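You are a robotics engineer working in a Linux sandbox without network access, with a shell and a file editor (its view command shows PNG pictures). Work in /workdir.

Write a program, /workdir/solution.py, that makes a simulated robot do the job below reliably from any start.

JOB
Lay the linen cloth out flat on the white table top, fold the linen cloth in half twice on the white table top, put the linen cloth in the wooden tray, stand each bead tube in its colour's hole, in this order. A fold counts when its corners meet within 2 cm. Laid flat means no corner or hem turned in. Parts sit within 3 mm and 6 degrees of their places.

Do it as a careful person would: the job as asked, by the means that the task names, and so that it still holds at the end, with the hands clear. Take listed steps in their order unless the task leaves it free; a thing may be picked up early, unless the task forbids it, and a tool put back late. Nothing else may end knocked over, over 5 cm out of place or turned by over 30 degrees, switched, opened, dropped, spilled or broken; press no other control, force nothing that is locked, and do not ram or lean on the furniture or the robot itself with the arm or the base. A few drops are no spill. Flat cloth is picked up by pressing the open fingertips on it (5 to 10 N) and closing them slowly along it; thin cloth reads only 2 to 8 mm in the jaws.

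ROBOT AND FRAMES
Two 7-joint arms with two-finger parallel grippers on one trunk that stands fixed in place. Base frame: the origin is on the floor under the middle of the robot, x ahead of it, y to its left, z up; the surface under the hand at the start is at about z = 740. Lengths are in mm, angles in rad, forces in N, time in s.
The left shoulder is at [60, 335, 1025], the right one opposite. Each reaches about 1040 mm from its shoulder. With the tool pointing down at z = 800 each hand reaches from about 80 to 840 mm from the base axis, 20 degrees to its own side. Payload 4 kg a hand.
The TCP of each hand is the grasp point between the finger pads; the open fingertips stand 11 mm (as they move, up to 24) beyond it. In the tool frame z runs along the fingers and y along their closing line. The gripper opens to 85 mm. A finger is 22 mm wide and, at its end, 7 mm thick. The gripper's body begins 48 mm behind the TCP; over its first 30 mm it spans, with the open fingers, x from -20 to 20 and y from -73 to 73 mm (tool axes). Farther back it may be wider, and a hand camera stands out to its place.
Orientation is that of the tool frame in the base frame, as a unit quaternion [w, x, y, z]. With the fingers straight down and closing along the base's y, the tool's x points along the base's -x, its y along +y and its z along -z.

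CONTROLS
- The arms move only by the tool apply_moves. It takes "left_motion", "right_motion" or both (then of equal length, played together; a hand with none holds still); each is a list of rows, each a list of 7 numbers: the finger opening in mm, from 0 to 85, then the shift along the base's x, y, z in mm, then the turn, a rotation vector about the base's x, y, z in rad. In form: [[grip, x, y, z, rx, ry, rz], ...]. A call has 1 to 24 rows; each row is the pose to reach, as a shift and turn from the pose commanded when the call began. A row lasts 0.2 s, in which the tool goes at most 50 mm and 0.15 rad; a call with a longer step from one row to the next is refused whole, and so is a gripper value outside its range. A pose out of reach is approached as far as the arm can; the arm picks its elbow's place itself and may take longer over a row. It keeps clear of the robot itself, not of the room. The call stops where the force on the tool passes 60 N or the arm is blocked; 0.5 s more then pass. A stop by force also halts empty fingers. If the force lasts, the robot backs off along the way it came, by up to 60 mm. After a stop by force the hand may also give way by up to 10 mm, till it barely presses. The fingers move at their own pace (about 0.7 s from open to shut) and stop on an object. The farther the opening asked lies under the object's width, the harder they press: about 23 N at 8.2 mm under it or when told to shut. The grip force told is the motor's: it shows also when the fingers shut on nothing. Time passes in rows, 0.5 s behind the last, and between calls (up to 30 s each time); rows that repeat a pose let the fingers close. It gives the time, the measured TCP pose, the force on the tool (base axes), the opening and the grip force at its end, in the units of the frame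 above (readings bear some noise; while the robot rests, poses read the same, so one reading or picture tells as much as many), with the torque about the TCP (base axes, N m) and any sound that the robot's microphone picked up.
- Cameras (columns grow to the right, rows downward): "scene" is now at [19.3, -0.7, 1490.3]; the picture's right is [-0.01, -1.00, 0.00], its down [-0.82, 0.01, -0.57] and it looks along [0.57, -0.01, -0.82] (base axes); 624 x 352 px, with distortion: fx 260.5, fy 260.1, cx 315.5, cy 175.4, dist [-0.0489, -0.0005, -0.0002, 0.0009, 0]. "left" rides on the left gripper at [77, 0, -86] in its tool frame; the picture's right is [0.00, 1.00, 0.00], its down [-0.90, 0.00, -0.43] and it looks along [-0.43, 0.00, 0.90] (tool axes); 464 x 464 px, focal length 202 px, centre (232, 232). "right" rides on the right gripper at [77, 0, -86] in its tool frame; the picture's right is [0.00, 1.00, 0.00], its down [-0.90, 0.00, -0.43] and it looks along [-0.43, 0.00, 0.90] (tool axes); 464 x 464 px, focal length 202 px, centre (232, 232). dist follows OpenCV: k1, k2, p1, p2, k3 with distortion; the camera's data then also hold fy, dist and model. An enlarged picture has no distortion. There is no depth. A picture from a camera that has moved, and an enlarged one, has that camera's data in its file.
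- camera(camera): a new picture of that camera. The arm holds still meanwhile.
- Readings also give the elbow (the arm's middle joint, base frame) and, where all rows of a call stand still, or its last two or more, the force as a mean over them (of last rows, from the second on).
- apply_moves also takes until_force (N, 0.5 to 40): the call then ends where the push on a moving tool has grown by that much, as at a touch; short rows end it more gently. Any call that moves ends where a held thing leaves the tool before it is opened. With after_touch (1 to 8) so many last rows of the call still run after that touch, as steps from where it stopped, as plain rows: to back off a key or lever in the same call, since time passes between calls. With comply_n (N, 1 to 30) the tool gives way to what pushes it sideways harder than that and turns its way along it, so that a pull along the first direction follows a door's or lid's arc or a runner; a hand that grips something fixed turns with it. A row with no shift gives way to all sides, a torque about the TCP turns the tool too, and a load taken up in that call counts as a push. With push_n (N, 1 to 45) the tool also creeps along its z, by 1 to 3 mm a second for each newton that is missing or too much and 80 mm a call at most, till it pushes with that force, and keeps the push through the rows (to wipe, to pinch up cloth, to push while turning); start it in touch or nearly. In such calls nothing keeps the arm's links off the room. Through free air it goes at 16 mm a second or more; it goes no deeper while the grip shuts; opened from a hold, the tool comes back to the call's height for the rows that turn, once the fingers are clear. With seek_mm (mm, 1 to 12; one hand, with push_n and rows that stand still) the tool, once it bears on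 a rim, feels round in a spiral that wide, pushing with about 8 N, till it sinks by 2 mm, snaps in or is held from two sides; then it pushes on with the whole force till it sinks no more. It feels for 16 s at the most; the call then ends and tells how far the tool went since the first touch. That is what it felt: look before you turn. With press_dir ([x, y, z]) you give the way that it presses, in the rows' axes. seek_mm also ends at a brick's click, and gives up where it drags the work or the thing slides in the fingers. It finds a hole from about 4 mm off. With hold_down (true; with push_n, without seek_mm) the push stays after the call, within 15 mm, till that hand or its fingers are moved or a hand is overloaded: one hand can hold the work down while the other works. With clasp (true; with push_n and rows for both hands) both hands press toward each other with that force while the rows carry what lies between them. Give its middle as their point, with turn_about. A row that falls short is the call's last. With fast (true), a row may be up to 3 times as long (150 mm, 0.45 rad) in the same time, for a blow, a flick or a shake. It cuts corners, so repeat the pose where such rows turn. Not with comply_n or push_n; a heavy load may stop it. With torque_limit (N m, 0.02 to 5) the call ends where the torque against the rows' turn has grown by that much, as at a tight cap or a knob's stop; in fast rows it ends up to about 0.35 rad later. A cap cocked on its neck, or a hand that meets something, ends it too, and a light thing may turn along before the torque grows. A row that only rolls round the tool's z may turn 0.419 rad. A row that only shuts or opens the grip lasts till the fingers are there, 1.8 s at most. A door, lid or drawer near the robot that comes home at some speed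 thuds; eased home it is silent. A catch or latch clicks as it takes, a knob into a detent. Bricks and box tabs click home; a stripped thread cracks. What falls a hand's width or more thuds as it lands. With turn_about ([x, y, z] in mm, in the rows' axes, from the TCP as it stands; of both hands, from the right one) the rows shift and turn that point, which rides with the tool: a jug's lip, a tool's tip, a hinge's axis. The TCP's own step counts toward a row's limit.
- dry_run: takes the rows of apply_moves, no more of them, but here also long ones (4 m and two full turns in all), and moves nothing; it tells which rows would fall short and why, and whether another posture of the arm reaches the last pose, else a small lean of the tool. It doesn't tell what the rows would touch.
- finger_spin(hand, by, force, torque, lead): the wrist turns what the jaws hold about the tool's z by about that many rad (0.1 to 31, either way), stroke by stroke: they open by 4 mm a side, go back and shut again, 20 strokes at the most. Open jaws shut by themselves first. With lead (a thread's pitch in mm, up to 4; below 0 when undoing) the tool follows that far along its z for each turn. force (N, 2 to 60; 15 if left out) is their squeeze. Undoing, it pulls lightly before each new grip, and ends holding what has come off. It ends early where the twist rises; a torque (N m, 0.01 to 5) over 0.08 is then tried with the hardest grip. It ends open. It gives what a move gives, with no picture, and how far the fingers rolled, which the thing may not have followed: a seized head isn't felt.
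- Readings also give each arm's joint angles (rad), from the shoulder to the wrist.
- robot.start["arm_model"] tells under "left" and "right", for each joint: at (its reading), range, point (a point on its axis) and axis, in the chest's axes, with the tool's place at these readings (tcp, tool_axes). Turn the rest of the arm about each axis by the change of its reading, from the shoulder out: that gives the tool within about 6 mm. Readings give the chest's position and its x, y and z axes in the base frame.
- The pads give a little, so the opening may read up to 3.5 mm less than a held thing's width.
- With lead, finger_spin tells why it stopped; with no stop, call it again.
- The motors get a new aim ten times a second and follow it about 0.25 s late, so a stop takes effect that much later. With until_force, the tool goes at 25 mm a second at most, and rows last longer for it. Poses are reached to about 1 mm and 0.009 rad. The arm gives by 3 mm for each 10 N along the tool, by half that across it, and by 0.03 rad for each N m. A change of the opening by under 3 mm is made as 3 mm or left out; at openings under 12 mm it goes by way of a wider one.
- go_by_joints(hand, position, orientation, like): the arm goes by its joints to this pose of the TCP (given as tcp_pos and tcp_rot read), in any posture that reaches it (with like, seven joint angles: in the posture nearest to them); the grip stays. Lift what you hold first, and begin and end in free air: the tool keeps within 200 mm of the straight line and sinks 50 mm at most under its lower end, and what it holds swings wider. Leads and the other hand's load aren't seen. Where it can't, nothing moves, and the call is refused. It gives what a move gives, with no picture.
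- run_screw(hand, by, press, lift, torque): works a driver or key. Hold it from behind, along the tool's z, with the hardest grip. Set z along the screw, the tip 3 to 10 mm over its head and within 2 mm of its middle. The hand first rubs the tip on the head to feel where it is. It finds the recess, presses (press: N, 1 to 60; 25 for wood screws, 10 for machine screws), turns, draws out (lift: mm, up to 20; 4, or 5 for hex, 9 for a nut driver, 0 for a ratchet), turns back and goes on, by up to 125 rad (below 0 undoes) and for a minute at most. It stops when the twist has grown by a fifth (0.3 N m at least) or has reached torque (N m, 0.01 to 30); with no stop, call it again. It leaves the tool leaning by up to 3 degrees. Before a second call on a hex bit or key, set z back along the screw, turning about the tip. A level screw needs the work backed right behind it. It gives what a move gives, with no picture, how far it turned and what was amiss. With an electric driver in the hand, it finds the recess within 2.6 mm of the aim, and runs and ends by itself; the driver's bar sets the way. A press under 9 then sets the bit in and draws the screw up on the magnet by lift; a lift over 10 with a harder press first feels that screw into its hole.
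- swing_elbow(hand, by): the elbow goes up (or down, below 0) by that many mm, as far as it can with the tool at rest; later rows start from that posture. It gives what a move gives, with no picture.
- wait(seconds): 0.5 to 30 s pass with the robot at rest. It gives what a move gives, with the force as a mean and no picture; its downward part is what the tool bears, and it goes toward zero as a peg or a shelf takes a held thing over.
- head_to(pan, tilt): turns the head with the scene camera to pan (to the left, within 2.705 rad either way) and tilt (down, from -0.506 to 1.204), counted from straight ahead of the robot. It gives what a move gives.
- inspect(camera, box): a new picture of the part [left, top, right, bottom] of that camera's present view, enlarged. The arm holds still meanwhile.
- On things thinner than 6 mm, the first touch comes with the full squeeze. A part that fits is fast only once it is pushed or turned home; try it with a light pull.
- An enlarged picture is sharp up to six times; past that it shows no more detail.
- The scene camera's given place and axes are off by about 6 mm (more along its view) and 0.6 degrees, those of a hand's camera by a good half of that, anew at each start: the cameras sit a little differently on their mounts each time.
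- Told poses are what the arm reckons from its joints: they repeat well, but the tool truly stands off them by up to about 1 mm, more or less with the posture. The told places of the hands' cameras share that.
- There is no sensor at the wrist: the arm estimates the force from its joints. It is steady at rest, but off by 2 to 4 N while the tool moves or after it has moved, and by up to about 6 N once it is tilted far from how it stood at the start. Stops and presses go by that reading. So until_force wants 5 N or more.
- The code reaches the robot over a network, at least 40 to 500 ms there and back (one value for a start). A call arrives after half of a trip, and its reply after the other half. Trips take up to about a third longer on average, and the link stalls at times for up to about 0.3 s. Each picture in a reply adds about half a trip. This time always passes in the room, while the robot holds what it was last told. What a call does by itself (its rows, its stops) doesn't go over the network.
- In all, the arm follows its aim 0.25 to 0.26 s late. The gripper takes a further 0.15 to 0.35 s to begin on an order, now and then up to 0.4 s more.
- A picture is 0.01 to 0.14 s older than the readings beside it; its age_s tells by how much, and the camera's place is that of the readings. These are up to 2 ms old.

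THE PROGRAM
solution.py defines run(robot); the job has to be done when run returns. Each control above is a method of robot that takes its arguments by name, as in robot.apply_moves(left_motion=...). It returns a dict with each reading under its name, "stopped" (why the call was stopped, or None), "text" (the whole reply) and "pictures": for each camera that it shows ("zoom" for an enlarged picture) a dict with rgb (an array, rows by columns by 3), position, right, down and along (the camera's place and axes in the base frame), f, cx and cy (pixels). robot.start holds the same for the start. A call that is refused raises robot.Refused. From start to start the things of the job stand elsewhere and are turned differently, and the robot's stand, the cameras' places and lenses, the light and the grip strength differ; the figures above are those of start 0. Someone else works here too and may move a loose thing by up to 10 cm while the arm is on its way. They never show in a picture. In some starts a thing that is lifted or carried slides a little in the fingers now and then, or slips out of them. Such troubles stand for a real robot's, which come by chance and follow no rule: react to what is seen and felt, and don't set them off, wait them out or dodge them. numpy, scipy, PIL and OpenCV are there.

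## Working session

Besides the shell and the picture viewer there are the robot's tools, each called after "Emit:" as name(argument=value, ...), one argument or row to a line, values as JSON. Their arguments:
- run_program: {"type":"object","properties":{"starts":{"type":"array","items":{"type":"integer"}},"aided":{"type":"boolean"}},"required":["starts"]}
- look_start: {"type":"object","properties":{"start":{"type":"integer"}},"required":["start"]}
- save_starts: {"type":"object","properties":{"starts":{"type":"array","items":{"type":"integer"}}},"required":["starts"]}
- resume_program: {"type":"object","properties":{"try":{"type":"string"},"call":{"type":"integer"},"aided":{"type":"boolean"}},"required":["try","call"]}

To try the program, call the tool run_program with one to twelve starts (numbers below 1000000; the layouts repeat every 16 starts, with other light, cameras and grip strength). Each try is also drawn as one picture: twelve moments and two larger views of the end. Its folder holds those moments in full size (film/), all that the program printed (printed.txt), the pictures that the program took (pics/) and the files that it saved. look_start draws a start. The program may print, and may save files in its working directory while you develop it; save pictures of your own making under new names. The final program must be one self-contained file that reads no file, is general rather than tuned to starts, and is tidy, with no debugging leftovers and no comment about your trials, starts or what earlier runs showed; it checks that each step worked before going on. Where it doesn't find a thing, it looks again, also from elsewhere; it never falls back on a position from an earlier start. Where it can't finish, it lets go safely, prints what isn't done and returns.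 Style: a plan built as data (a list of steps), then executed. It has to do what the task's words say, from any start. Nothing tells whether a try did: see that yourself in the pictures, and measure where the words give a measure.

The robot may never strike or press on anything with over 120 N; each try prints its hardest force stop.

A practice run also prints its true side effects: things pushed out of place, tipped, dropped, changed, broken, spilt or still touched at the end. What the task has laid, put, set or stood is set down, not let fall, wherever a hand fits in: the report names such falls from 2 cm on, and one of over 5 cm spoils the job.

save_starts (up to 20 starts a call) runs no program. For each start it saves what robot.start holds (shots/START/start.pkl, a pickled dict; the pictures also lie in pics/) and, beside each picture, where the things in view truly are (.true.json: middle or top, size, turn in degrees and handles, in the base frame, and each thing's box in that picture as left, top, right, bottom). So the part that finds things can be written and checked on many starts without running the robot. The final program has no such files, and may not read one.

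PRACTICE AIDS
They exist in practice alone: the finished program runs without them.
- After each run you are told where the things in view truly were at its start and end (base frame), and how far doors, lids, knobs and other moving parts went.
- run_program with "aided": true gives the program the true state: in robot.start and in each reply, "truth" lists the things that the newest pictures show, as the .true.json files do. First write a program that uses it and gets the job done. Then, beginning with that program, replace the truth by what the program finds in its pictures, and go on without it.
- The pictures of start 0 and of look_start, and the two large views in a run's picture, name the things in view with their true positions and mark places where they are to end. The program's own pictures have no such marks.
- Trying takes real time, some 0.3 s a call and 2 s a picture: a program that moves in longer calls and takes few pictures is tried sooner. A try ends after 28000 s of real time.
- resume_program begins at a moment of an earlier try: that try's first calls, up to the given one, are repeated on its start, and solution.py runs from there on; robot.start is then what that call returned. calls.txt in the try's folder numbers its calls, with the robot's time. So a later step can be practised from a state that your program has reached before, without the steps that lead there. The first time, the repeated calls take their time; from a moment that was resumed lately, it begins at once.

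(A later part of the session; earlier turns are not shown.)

View /tmp/a.png

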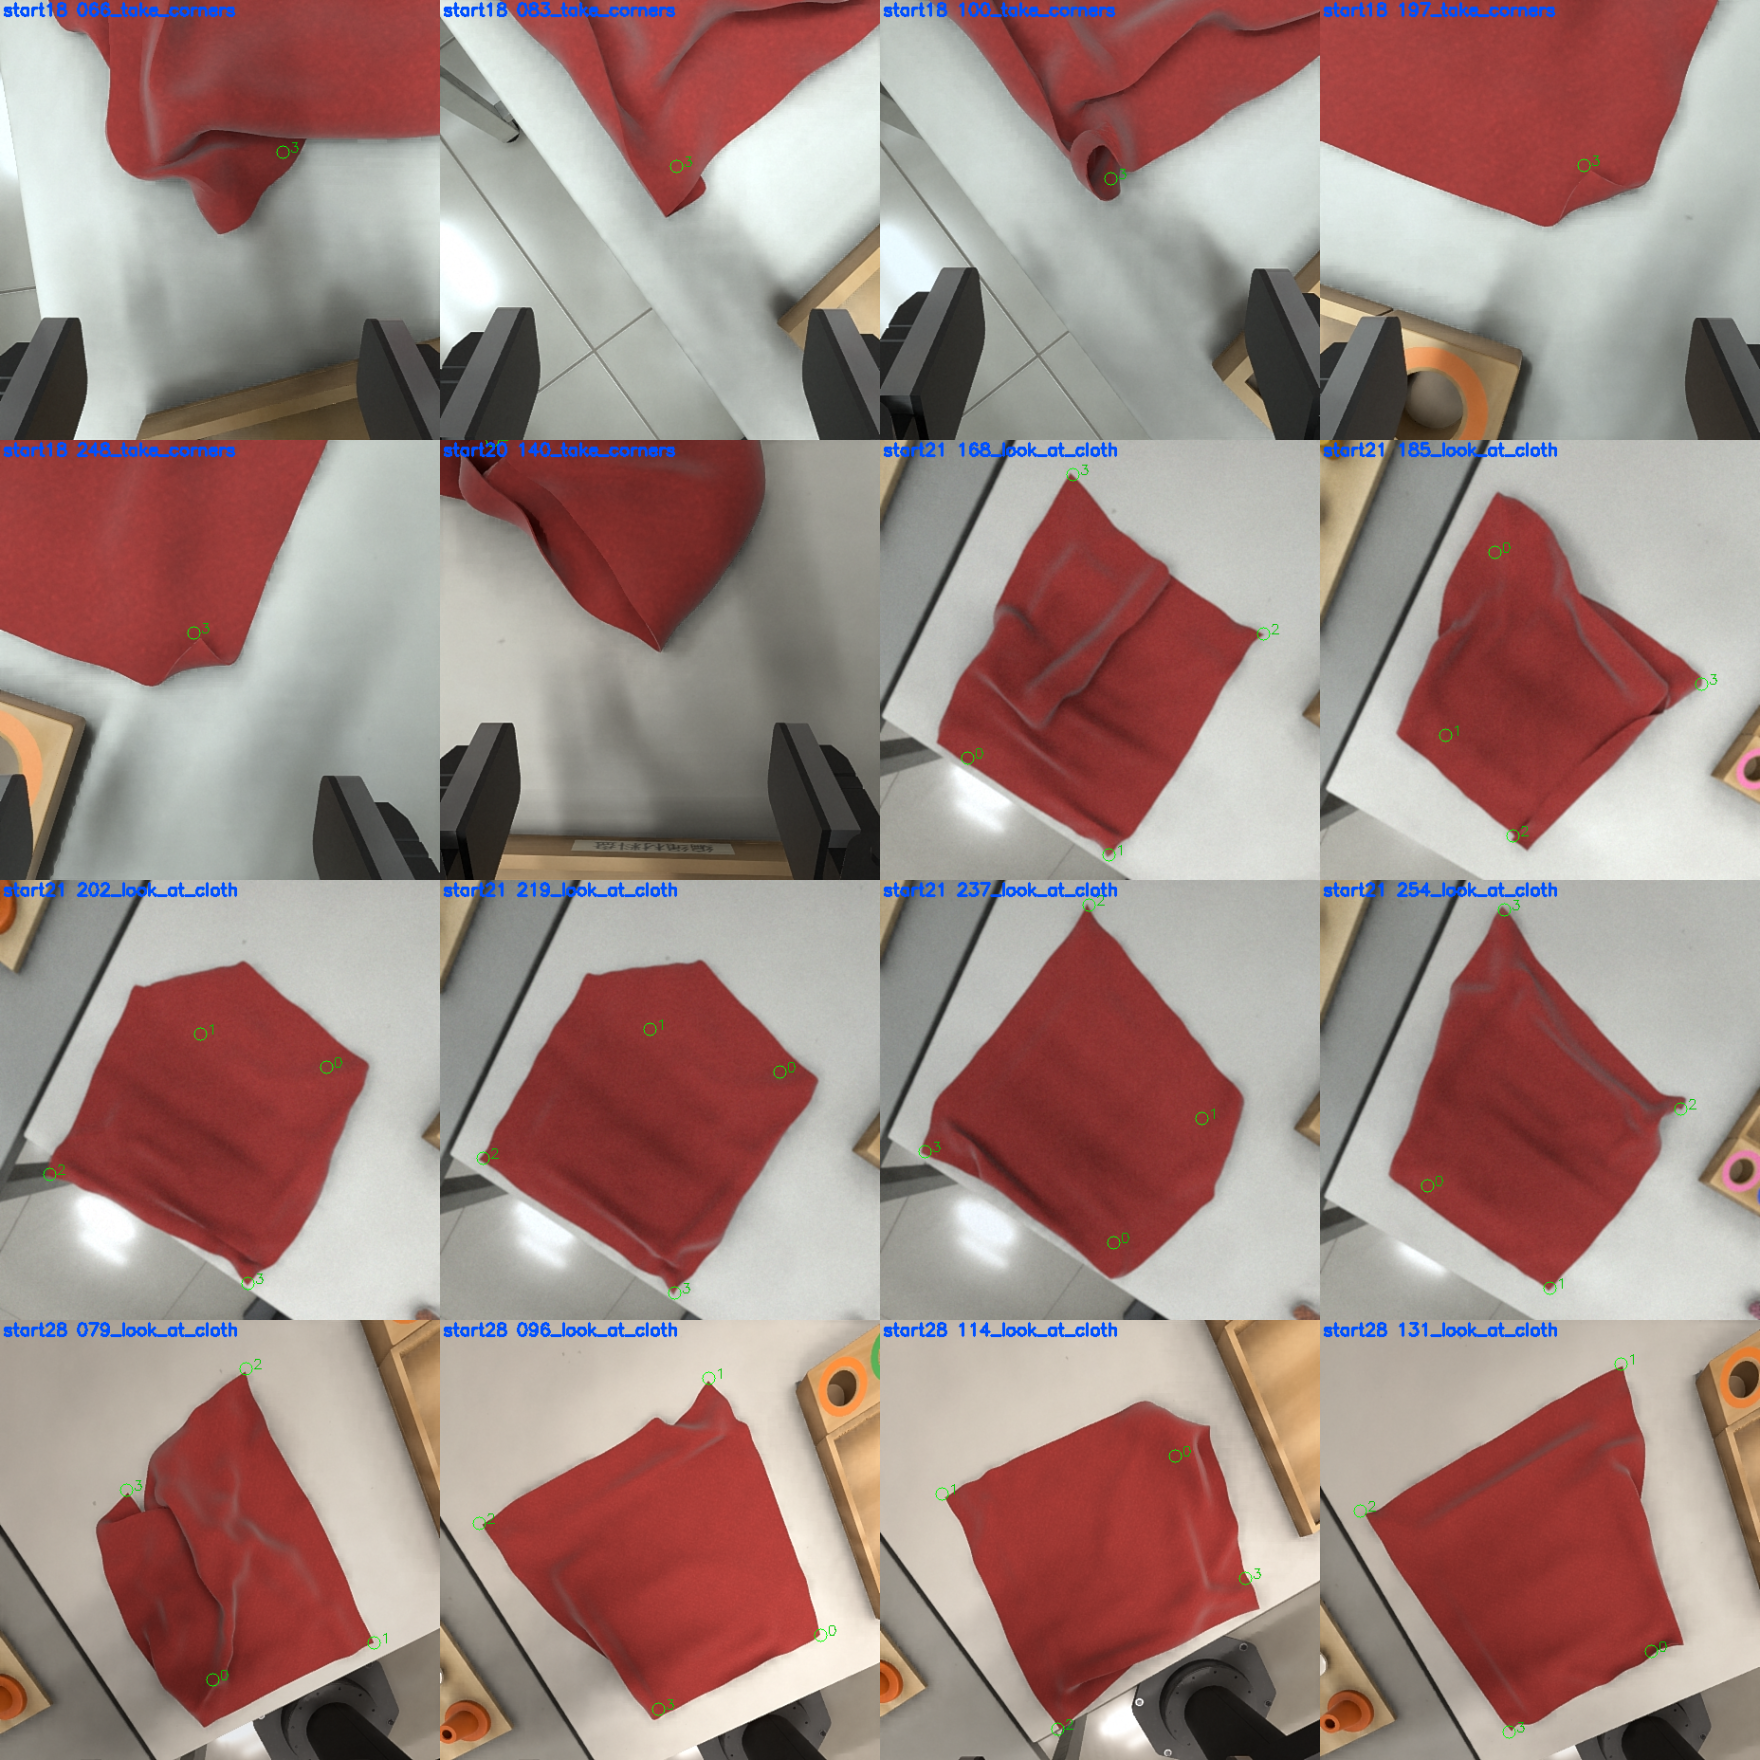

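```bash
cd /workdir; wc -l src/*; cat src/a_head.py src/b_geom.py src/c_picture.py
```

```text
   60 src/a_head.py
  135 src/b_geom.py
   94 src/c_picture.py
  118 src/d_things.py
  121 src/e_outline.py
  255 src/f_arms.py
  150 src/g_bench.py
  146 src/h_handle.py
  245 src/i_flat.py
  257 src/j_folds.py
  160 src/k_tubes.py
   65 src/l_plan.py
 1806 total
"""Lay a cloth flat, fold it twice, put it in the tray, and stand the bead tubes in their holes.

Lengths are in mm and angles in rad, in the robot's base frame. The file goes from geometry over
pictures and arm moves to the skills of the job; PLAN, at the end, lists the steps that run() executes.
"""
import heapq
from collections import Counter
from dataclasses import dataclass, replace
from functools import partial
from typing import Callable

import cv2
import numpy as np
from scipy.ndimage import gaussian_filter1d, maximum_filter1d
from scipy.optimize import least_squares
from scipy.spatial.transform import Rotation

# The robot.
HANDS = ("left", "right")
SIDE = {"left": 1, "right": -1}
SHOULDER = {"left": np.array([60., 335., 1025.]), "right": np.array([60., -335., 1025.])}
TIP_BEYOND_TCP = 24.
WRIST_BEHIND_TIP = 333.5
EASY_REACH, FULL_REACH = 680., 710.       # from shoulder to wrist
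CAMERA_ON_TOOL = np.array([77., 0., -86.])
CAMERA_AXES = np.array([[0., 1., 0.], [-.9027, 0., -.4302], [-.4302, 0., .9027]]).T
HAND_CAMERA = {"f": 202., "cx": 232., "cy": 232.}
HAND_MOUNT_DOUBT = np.array([2.5, 2.5, 5., .005, .005, .005])      # how far a camera's told place and axes may be off
HEAD_MOUNT_DOUBT = np.array([5., 5., 9., .009, .009, .009])
ELBOW_UP = [-.6, .3, -.6, 1.9, .2, .9, 0.]

# The things of the job.
TABLE_Z = 740.
TABLE_SIZE = (680., 625.)
CLOTH_SIDE = 276.
TRAY_SIZE = (234., 184.)
TRAY_INNER = 174.
TRAY_FLOOR_Z, RACK_Z = 745., 768.
HOLE_PITCH, HOLES_FROM_TRAY = 46., 117.
RING_RADII = (14.3, 20.3)
CAP_RADIUS, TUBE_HEIGHT = 12., 56.
CAP_Z = TABLE_Z + TUBE_HEIGHT
HOLE_FLOOR_Z = 746.
HUES = {"orange": 23., "green": 127., "blue": 227., "pink": 328.}
WOOD_HUE = 32.
NEIGHBOUR_GAP, NEIGHBOUR_TOP = 55., 930.  # things on the table to the left stand this far off and this high


class Trouble(Exception):
    """A step did not come out as it should."""


class Slip(Trouble):
    """What a hand held has left its fingers."""


class Spoiled(Trouble):
    """The cloth no longer lies as the steps so far should have left it."""


# ---------------------------------------------------------------- geometry

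def norm(v):
    return float(np.linalg.norm(v))


def unit(v):
    return np.asarray(v, float) / max(norm(v), 1e-9)


def heading(angle):
    return np.array([np.cos(angle), np.sin(angle)])


def bearing(v):
    return float(np.arctan2(v[1], v[0]))


def left_of(v):
    return np.array([-v[1], v[0]])


def turned(v, angle):
    return np.cos(angle) * v + np.sin(angle) * np.stack([-v[..., 1], v[..., 0]], -1)


def cross(a, b):
    return a[..., 0] * b[..., 1] - a[..., 1] * b[..., 0]


def wrap(angle):
    return (angle + np.pi) % (2 * np.pi) - np.pi


def at_height(p, z):
    p = np.asarray(p, float)[..., :2]
    return np.concatenate([p, np.full(p.shape[:-1] + (1,), float(z))], -1)


def turn(vector):
    return Rotation.from_rotvec(vector).as_matrix()


def turn_between(start, end):
    return Rotation.from_matrix(end @ start.T).as_rotvec()


def fit_line(points):
    """A point and the direction of the line through the points; strays count little."""
    weights = np.ones(len(points))
    for _ in range(6):
        middle = weights @ points / weights.sum()
        direction = np.linalg.svd((points - middle) * np.sqrt(weights)[:, None], full_matrices=False)[2][0]
        weights = 1 / (1 + (cross(points - middle, direction) / 1.5) ** 2) ** 2
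    return middle, direction * np.sign(direction @ (points[-1] - points[0]))


def meeting(line_a, line_b):
    (p, u), (q, v) = line_a, line_b
    return p + u * cross(q - p, v) / (cross(u, v) or 1e-9)


def fit_circle(points, guess, radius):
    """Middle and radius of the circle through the points, and the share of them that lie on it."""
    def misses(x):
        return np.linalg.norm(points - x[:2], axis=1) - x[2]
    fit = least_squares(misses, [*guess, radius], loss="cauchy", f_scale=.25)
    return fit.x[:2], fit.x[2], float(np.mean(np.abs(misses(fit.x)) < .6))


def polygon_area(points):
    return abs(cross(points, np.roll(points, -1, 0)).sum()) / 2


@dataclass
class Table:
    """The white top, by its near left corner and the ways to the right and to the back."""
    corner: np.ndarray
    back: np.ndarray

    @property
    def right(self):
        return -left_of(self.back)

    @property
    def middle(self):
        return self.point(TABLE_SIZE[0] / 2, TABLE_SIZE[1] / 2)

    def point(self, across, depth):
        return self.corner + across * self.right + depth * self.back

    def place(self, p):
        d = np.asarray(p)[..., :2] - self.corner
        return np.stack([d @ self.right, d @ self.back], -1)

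    def holds(self, p, margin=0.):
        place = self.place(p)
        return np.all((place > margin) & (place < np.array(TABLE_SIZE) - margin), -1)

    def outline(self):
        return np.array([self.point(a * TABLE_SIZE[0], b * TABLE_SIZE[1]) for a in (0, 1) for b in (0, 1)])


@dataclass
class Tray:
    """The tray, by the middle of its well and the way from there to its rack."""
    middle: np.ndarray
    to_rack: np.ndarray

    @property
    def rack(self):
        return self.middle + HOLES_FROM_TRAY * self.to_rack

    def hole(self, colour):
        return self.rack - rank_of(colour) * HOLE_PITCH * left_of(self.to_rack)

    def place(self, p):
        d = np.asarray(p)[..., :2] - self.middle
        return np.stack([d @ self.to_rack, d @ left_of(self.to_rack)], -1)

    def distance(self, p):
        """How far points lie outside the tray's footprint; below zero inside."""
        over = np.abs(self.place(p) - [(TRAY_SIZE[0] - TRAY_SIZE[1]) / 2, 0]) - np.array(TRAY_SIZE) / 2
        return np.linalg.norm(np.maximum(over, 0), axis=-1) + np.minimum(over.max(-1), 0)

    def inside(self, p):
        """How far points lie inside the well's walls; below zero outside."""
        return TRAY_INNER / 2 - np.abs(self.place(p)).max(-1)


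def rank_of(colour):
    """The place of a colour's hole in the rack's row, in pitches from its middle."""
    return list(HUES).index(colour) - 1.5


# ---------------------------------------------------------------- pictures

class View:
    """A picture with its camera; mount is a correction of the camera's place and axes, in its own axes."""

    def __init__(self, picture, camera="scene", mount=np.zeros(6)):
        told = np.stack([picture["right"], picture["down"], picture["along"]], 1)
        self.picture, self.camera = picture, camera
        self.position = picture["position"] + told @ mount[:3]
        self.axes = told @ turn(mount[3:])
        self.focal = np.array([picture["f"], picture.get("fy", picture["f"])])
        self.centre = np.array([picture["cx"], picture["cy"]])
        self.size = np.array(picture["rgb"].shape[1::-1])

    def pixel(self, p):
        d = (np.asarray(p, float) - self.position) @ self.axes
        flat = d[..., :2] / np.maximum(d[..., 2:], 1.)
        if self.picture.get("dist") is not None:
            k1, k2 = self.picture["dist"][:2]
            r2 = np.minimum((flat ** 2).sum(-1, keepdims=True), 3.)
            flat = flat * (1 + k1 * r2 + k2 * r2 ** 2)
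        return self.centre + self.focal * flat

    def shows(self, p):
        pixel = self.pixel(p)
        return np.all((pixel > 2) & (pixel < self.size - 2), -1)

    def relevel(self, p, z_from, z_to):
        """Where the ray through a point at one height meets another height."""
        eye = self.position
        return eye[:2] + (np.asarray(p) - eye[:2]) * (eye[2] - z_to) / (eye[2] - z_from)

    def sample(self, points):
        pixel = self.pixel(points).astype(np.float32) - .5
        return cv2.remap(self.balanced(), pixel[..., 0], pixel[..., 1], cv2.INTER_LINEAR)

    def balanced(self):
        """The colours, scaled so that the table top comes out white."""
        if not hasattr(self, "_balanced"):
            rgb = cv2.GaussianBlur(self.picture["rgb"].astype(np.float32), (0, 0), .6) + 3
            darkest = rgb.min(2)
            self._balanced = rgb / np.median(rgb[darkest >= np.percentile(darkest, 88)], axis=0)
        return self._balanced

    def from_above(self, middle, half, z, step=1.):
        """The level plane at height z as seen from straight above, and the place of each of its pixels."""
        ticks = np.arange(-half, half + step / 2, step)
        places = np.stack(np.meshgrid(middle[0] + ticks, middle[1] + ticks, indexing="ij"), -1)
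        return self.sample(at_height(places, z)), places


def tint(image, hue, width=14.):
    """How strongly each pixel shows this hue: its saturation, fading as its own hue differs."""
    hsv = cv2.cvtColor(image, cv2.COLOR_RGB2HSV)
    off = (hsv[..., 0] - hue + 180) % 360 - 180
    return hsv[..., 1] * np.exp(-(off / width) ** 4) * (hsv[..., 2] > .1)


def cloth_mask(image):
    red, green, blue = np.moveaxis(image, -1, 0)
    return (red > 1.3 * green) & (red > 1.25 * blue) & (np.abs(green - blue) < .2 * (red - np.minimum(green, blue)))


def opened(mask, size):
    return cv2.morphologyEx(mask.astype(np.uint8), cv2.MORPH_OPEN, disc(size))


def closed(mask, size):
    return cv2.morphologyEx(mask.astype(np.uint8), cv2.MORPH_CLOSE, disc(size))


def disc(size):
    return cv2.getStructuringElement(cv2.MORPH_ELLIPSE, (size, size))


def blobs(mask, places):
    """The places of the pixels of each connected part of the mask, the largest first."""
    count, labels, stats, _ = cv2.connectedComponentsWithStats(mask.astype(np.uint8))
    return [places[labels == 1 + k] for k in np.argsort(-stats[1:, cv2.CC_STAT_AREA])[:12]]


def rim_points(view, middle, z, radii, hue, angles):
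    """Where a colour ends, going outward from the middle along each of these bearings."""
    steps = np.arange(*radii, .2)
    ways = np.stack([np.cos(angles), np.sin(angles)], -1)
    colours = view.sample(at_height(middle + ways[:, None] * steps[:, None], z))
    shares = colours / np.maximum(colours.sum(-1, keepdims=True), 1e-3)
    fall = -gaussian_filter1d(shares, 2, axis=1, order=1)
    own = np.median(shares[:, :4].reshape(-1, 3), 0) - np.median(shares[:, -4:].reshape(-1, 3), 0)
    edge = (fall @ own).argmax(1)
    coloured = tint(colours, hue, 20)[np.arange(len(angles)), np.maximum(edge - 8, 0)] > .15
    return (middle + ways * steps[edge, None])[coloured & (edge > 2) & (edge < len(steps) - 3)]
```

```bash
cd /workdir; cat src/d_things.py src/e_outline.py
```

```text
# ---------------------------------------------------------------- finding the table, the tray and the tubes

def find_table(view):
    """The bright rectangle of the table's size whose edges stand out best."""
    step, half = 4., 700.
    middle = np.array([650., 0.])
    image, places = view.from_above(middle, half, TABLE_Z, step)
    seen = view.shows(at_height(places, TABLE_Z))
    light = np.where(seen, np.minimum(image.min(2), 1.1), np.nan).astype(np.float32)
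    wide, deep = (int(round(size / step / 2)) for size in TABLE_SIZE)
    centre = (half / step, half / step)
    best = (0., None)
    for degrees in np.arange(-89, 90, 1.):
        spun = cv2.warpAffine(light, cv2.getRotationMatrix2D(centre, -degrees, 1), light.shape, borderValue=np.nan)
        score = 0
        for axis, offset, window in ((0, deep, (2 * wide, 1)), (1, wide, (1, 2 * deep))):
            rise = np.clip(np.nan_to_num(np.roll(spun, -1, axis) - np.roll(spun, 1, axis)), -.15, .15)
            rise, slack = cv2.blur(rise, window), np.ones((3, 3), np.uint8)
            score = score + np.roll(cv2.dilate(rise, slack), offset, axis) + np.roll(cv2.dilate(-rise, slack), -offset, axis)
        score = cv2.GaussianBlur(score * cv2.blur(np.nan_to_num(spun), (2 * wide, 2 * deep)), (0, 0), 1)
        if score.max() > best[0]:
            depth, leftward = np.array(np.unravel_index(score.argmax(), score.shape)) * step - half
            back = heading(np.radians(degrees))
            corner = middle + (depth - TABLE_SIZE[1] / 2) * back + (leftward + TABLE_SIZE[0] / 2) * left_of(back)
            best = (score.max(), Table(corner, back))
    return best[1] if best[0] > .2 else None


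def refine_table(view, table):
    """The table again, from a near view of its front and left edges."""
    lines = []
    offsets = np.arange(-30, 30, .5)
    for along, inward in ((table.right, table.back), (table.back, table.right)):
        feet = table.corner + np.arange(35, 420, 4)[:, None] * along
        points = feet[:, None] + offsets[:, None] * inward
        light = view.sample(at_height(points, TABLE_Z)).min(2)
        rise = gaussian_filter1d(light, 2, axis=1, order=1)
        edge = rise.argmax(1)
        good = view.shows(at_height(points, TABLE_Z)).all(1) & (rise.max(1) > .03) & (light[:, -8:].min(1) > .6)
        if good.sum() < 20:
            return table
        lines.append(fit_line(points[np.arange(len(feet)), edge][good]))
    back = unit(left_of(lines[0][1]) + lines[1][1])
    if abs(lines[0][1] @ lines[1][1]) > .04 or back @ table.back < .995:
        return table
    return Table(meeting((lines[0][0], -left_of(back)), (lines[1][0], back)), back)


def find_rings(view, middle, half):
    """The middle of each coloured ring of the rack that shows well."""
    image, places = view.from_above(middle, half, RACK_Z)
    inner, outer = RING_RADII
    radius = np.hypot(*np.mgrid[-24:25, -24:25])
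    band, beside = (radius > inner) & (radius < outer), (radius < inner - 1) | (radius > outer + 1) & (radius < outer + 4)
    pattern = (band / band.sum() - beside / beside.sum()).astype(np.float32)
    rings = {}
    for colour, hue in HUES.items():
        match = cv2.filter2D(tint(image, hue), -1, pattern)
        if match.max() < .07:
            continue
        guess = places[np.unravel_index(match.argmax(), match.shape)]
        rim = rim_points(view, guess, RACK_Z, (outer - 3.5, outer + 3.5), hue, np.linspace(0, 2 * np.pi, 72, endpoint=False))
        if len(rim) >= 30:
            centre, size, share = fit_circle(rim, guess, outer)
            if abs(size - outer) < 1.5 and share * len(rim) >= 26:
                rings[colour] = centre
    return rings


def find_tray(view, middle, half):
    """The tray, from the row of rings on its rack."""
    rings = find_rings(view, middle, half)
    if len(rings) < 2:
        return None
    rank, seen = np.array([rank_of(colour) for colour in rings]), np.array(list(rings.values()))
    row = unit((rank - rank.mean()) @ seen)
    rack = seen.mean(0) - rank.mean() * HOLE_PITCH * row
    if np.abs(rack + rank[:, None] * HOLE_PITCH * row - seen).max() > 4:
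        return None
    return Tray(rack - HOLES_FROM_TRAY * left_of(row), left_of(row))


def find_wood(view, table):
    """The middle of the largest patch of wood on the table."""
    image, places = view.from_above(table.middle, 480, RACK_Z, 3.)
    patches = blobs(opened(tint(image, WOOD_HUE, 11) > .2, 5) & table.holds(places, -10), places)
    if not patches or len(patches[0]) * 9 < .15 * np.prod(TRAY_SIZE):
        return None
    return np.array(cv2.minAreaRect(patches[0].astype(np.float32))[0], float)


def spot_cap(view, colour, middle, half, allowed=None, z=CAP_Z):
    """Roughly where a cap of this colour is: the best round spot of its size, or None."""
    image, places = view.from_above(middle, half, z, 1.5)
    radius = np.hypot(*np.mgrid[-12:13, -12:13]) * 1.5
    x, y = np.mgrid[-12:13, -12:13]
    away = unit(middle - view.position[:2])
    inside = radius < CAP_RADIUS - 1
    around = (radius > CAP_RADIUS + 1) & (radius < CAP_RADIUS + 6) & (x * away[0] + y * away[1] > -5)
    match = cv2.filter2D(tint(image, HUES[colour], 16), -1, (inside / inside.sum() - around / around.sum()).astype(np.float32))
    if allowed is not None:
        match = match * allowed(places)
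    return places[np.unravel_index(match.argmax(), match.shape)] if match.max() > .11 else None


def measure_cap(view, colour, guess, z=CAP_Z):
    """Middle and radius of a cap's top at this height, from the part of its rim that faces away from the camera."""
    away = guess - view.position[:2]
    spread = 1.7 if norm(away) > CAP_RADIUS else np.pi
    for _ in range(2):
        rim = rim_points(view, guess, z, (CAP_RADIUS - 4.5, CAP_RADIUS + 4.5), HUES[colour],
                         bearing(away) + np.linspace(-spread, spread, 60))
        if len(rim) < 24:
            return None
        guess, radius, share = fit_circle(rim, guess, CAP_RADIUS)
    return (guess, radius) if share > .55 else None


# ---------------------------------------------------------------- finding the cloth

@dataclass
class Corner:
    """A convex corner of the cloth's outline."""
    index: int          # of its point on the outline
    point: np.ndarray
    tip: np.ndarray     # where its two edges would meet
    inward: np.ndarray
    angle: float        # between its edges, in degrees
    legs: tuple         # how far each edge runs straight

    @property
    def blunt(self):
        return norm(self.tip - self.point)

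    @property
    def likeness(self):
        """How much it looks like one of the cloth's own four corners, from 0 to 1."""
        return float(np.exp(-((self.angle - 88) / 17) ** 2 - (max(self.blunt - 3, 0) / 4) ** 2) * min(min(self.legs) / 45, 1))


class Cloth:
    """The cloth as it lies: its outline, anticlockwise with a point every mm, and the outline's corners."""

    def __init__(self, outline):
        self.outline = outline
        self.area = polygon_area(outline)
        self.middle = (outline.mean(0) + np.array(cv2.minAreaRect(outline.astype(np.float32))[0])) / 2
        before, after = outline - np.roll(outline, 10, 0), np.roll(outline, -10, 0) - outline
        bend = np.arctan2(cross(before, after), (before * after).sum(1))
        sharpest = (bend > .45) & (bend >= maximum_filter1d(bend, 25, mode="wrap"))
        self.corners = [self.corner_at(index) for index in np.flatnonzero(sharpest)]

    def depth_of(self, p):
        """How far a point lies inside the outline; below zero outside."""
        return cv2.pointPolygonTest(self.outline.astype(np.float32), (float(p[0]), float(p[1])), True)

    def stretch(self, start, end):
        """The points of the outline from one index on to another."""
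        return self.outline[(start + np.arange((end - start) % len(self.outline) + 1)) % len(self.outline)]

    def corner_at(self, index):
        lines, legs = [], []
        for way in (-1, 1):
            edge = self.outline[(index + way * np.arange(4, 300)) % len(self.outline)]
            leg = next((k for k in range(12, len(edge), 3) if np.abs(sag(edge[:k])).max() > 1.5 + .02 * k), len(edge))
            lines.append(fit_line(edge[:min(leg - 2, 36)]))
            legs.append(leg + 2)
        point, tip = self.outline[index], meeting(*lines)
        angle = np.degrees(np.arccos(np.clip(lines[0][1] @ lines[1][1], -1, 1)))
        inward = unit(lines[0][1] + lines[1][1] + .05 * left_of(lines[1][1]))
        if angle < 55:
            inward = unit(self.outline[(index + np.array([-55, 55])) % len(self.outline)].mean(0) - point)
        return Corner(index, point, tip if norm(tip - point) < 40 else point - 40 * inward, inward, angle, tuple(legs))

    def four_corners(self):
        """The four points of the outline that span the largest quadrilateral, anticlockwise, as indices."""
        count = len(self.outline)
        box = cv2.boxPoints(cv2.minAreaRect(self.outline.astype(np.float32)))
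        picks = sorted(int(np.linalg.norm(self.outline - p, axis=1).argmin()) for p in box)
        for k in list(range(4)) * 2:
            a, b = picks[k - 1], picks[(k + 1) % 4]
            picks[k] = (a + int(np.argmin(sag(self.stretch(a, b))))) % count
        return picks

    def is_open(self):
        """Whether all four of its own corners lie out, however wavy it is between them."""
        picks = self.four_corners()
        sides = np.linalg.norm(self.outline[picks] - self.outline[np.roll(picks, 1)], axis=1)
        return self.area > .72 * CLOTH_SIDE ** 2 and sides.min() > 220 and sides.max() < CLOTH_SIDE + 20 \
            and all(corner.blunt < 9 and 40 < corner.angle < 120 for corner in map(self.corner_at, picks))

    def frame(self, way):
        """Where the lines of its four sides meet, facing this way: near left, near right, far right, far left."""
        picks = self.four_corners()
        sides = [self.stretch(picks[k], picks[(k + 1) % 4]) for k in range(4)]
        if min(map(len, sides)) < 30:
            raise Spoiled("the cloth does not show four sides")
        lines = [fit_line(side[len(side) // 12:-len(side) // 12]) for side in sides]
        near = int(np.argmax([left_of(direction) @ way for _, direction in lines]))
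        return np.array([meeting(lines[(near + k - 1) % 4], lines[(near + k) % 4]) for k in range(4)])

    def flaw(self):
        """What keeps it from lying flat, or None."""
        picks = self.four_corners()
        points = self.outline[picks]
        sides = np.linalg.norm(points - np.roll(points, 1, 0), axis=1)
        if self.area < .93 * CLOTH_SIDE ** 2 or sides.min() < CLOTH_SIDE - 18:
            return "it is not spread out"
        if max(np.abs(sag(self.stretch(picks[k - 1], picks[k]))).max() for k in range(4)) > 13:
            return "a hem is turned in"
        if any(corner.blunt > 5 or not 70 < corner.angle < 106 for corner in map(self.corner_at, picks)):
            return "a corner is turned in"
        return None


def sag(points):
    """How far each point lies to the left of the chord from the first to the last."""
    return cross(unit(points[-1] - points[0]), points - points[0])


def find_cloth(view, middle, half, table=None, z=TABLE_Z + 1):
    """The largest patch of the cloth's colour round the middle, as it shows against the table top."""
    step = 1. if half > 150 else .5
    image, places = view.from_above(middle, half, z, step)
    mask = closed(cloth_mask(image), 3)
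    if table is not None:
        mask &= table.holds(places, -NEIGHBOUR_GAP)
    contours = cv2.findContours(mask, cv2.RETR_EXTERNAL, cv2.CHAIN_APPROX_NONE)[0]
    if not contours or max(map(cv2.contourArea, contours)) * step ** 2 < 1500:
        return None
    columns, rows = max(contours, key=cv2.contourArea)[:, 0].T
    points = gaussian_filter1d(places[rows, columns], 1 / step, axis=0, mode="wrap")
    if cross(points, np.roll(points, -1, 0)).sum() < 0:
        points = points[::-1]
    points = np.vstack([points, points[:1]])
    run = np.concatenate([[0], np.cumsum(np.linalg.norm(np.diff(points, axis=0), axis=1))])
    return Cloth(np.stack([np.interp(np.arange(0, run[-1]), run, column) for column in points.T], 1))
```

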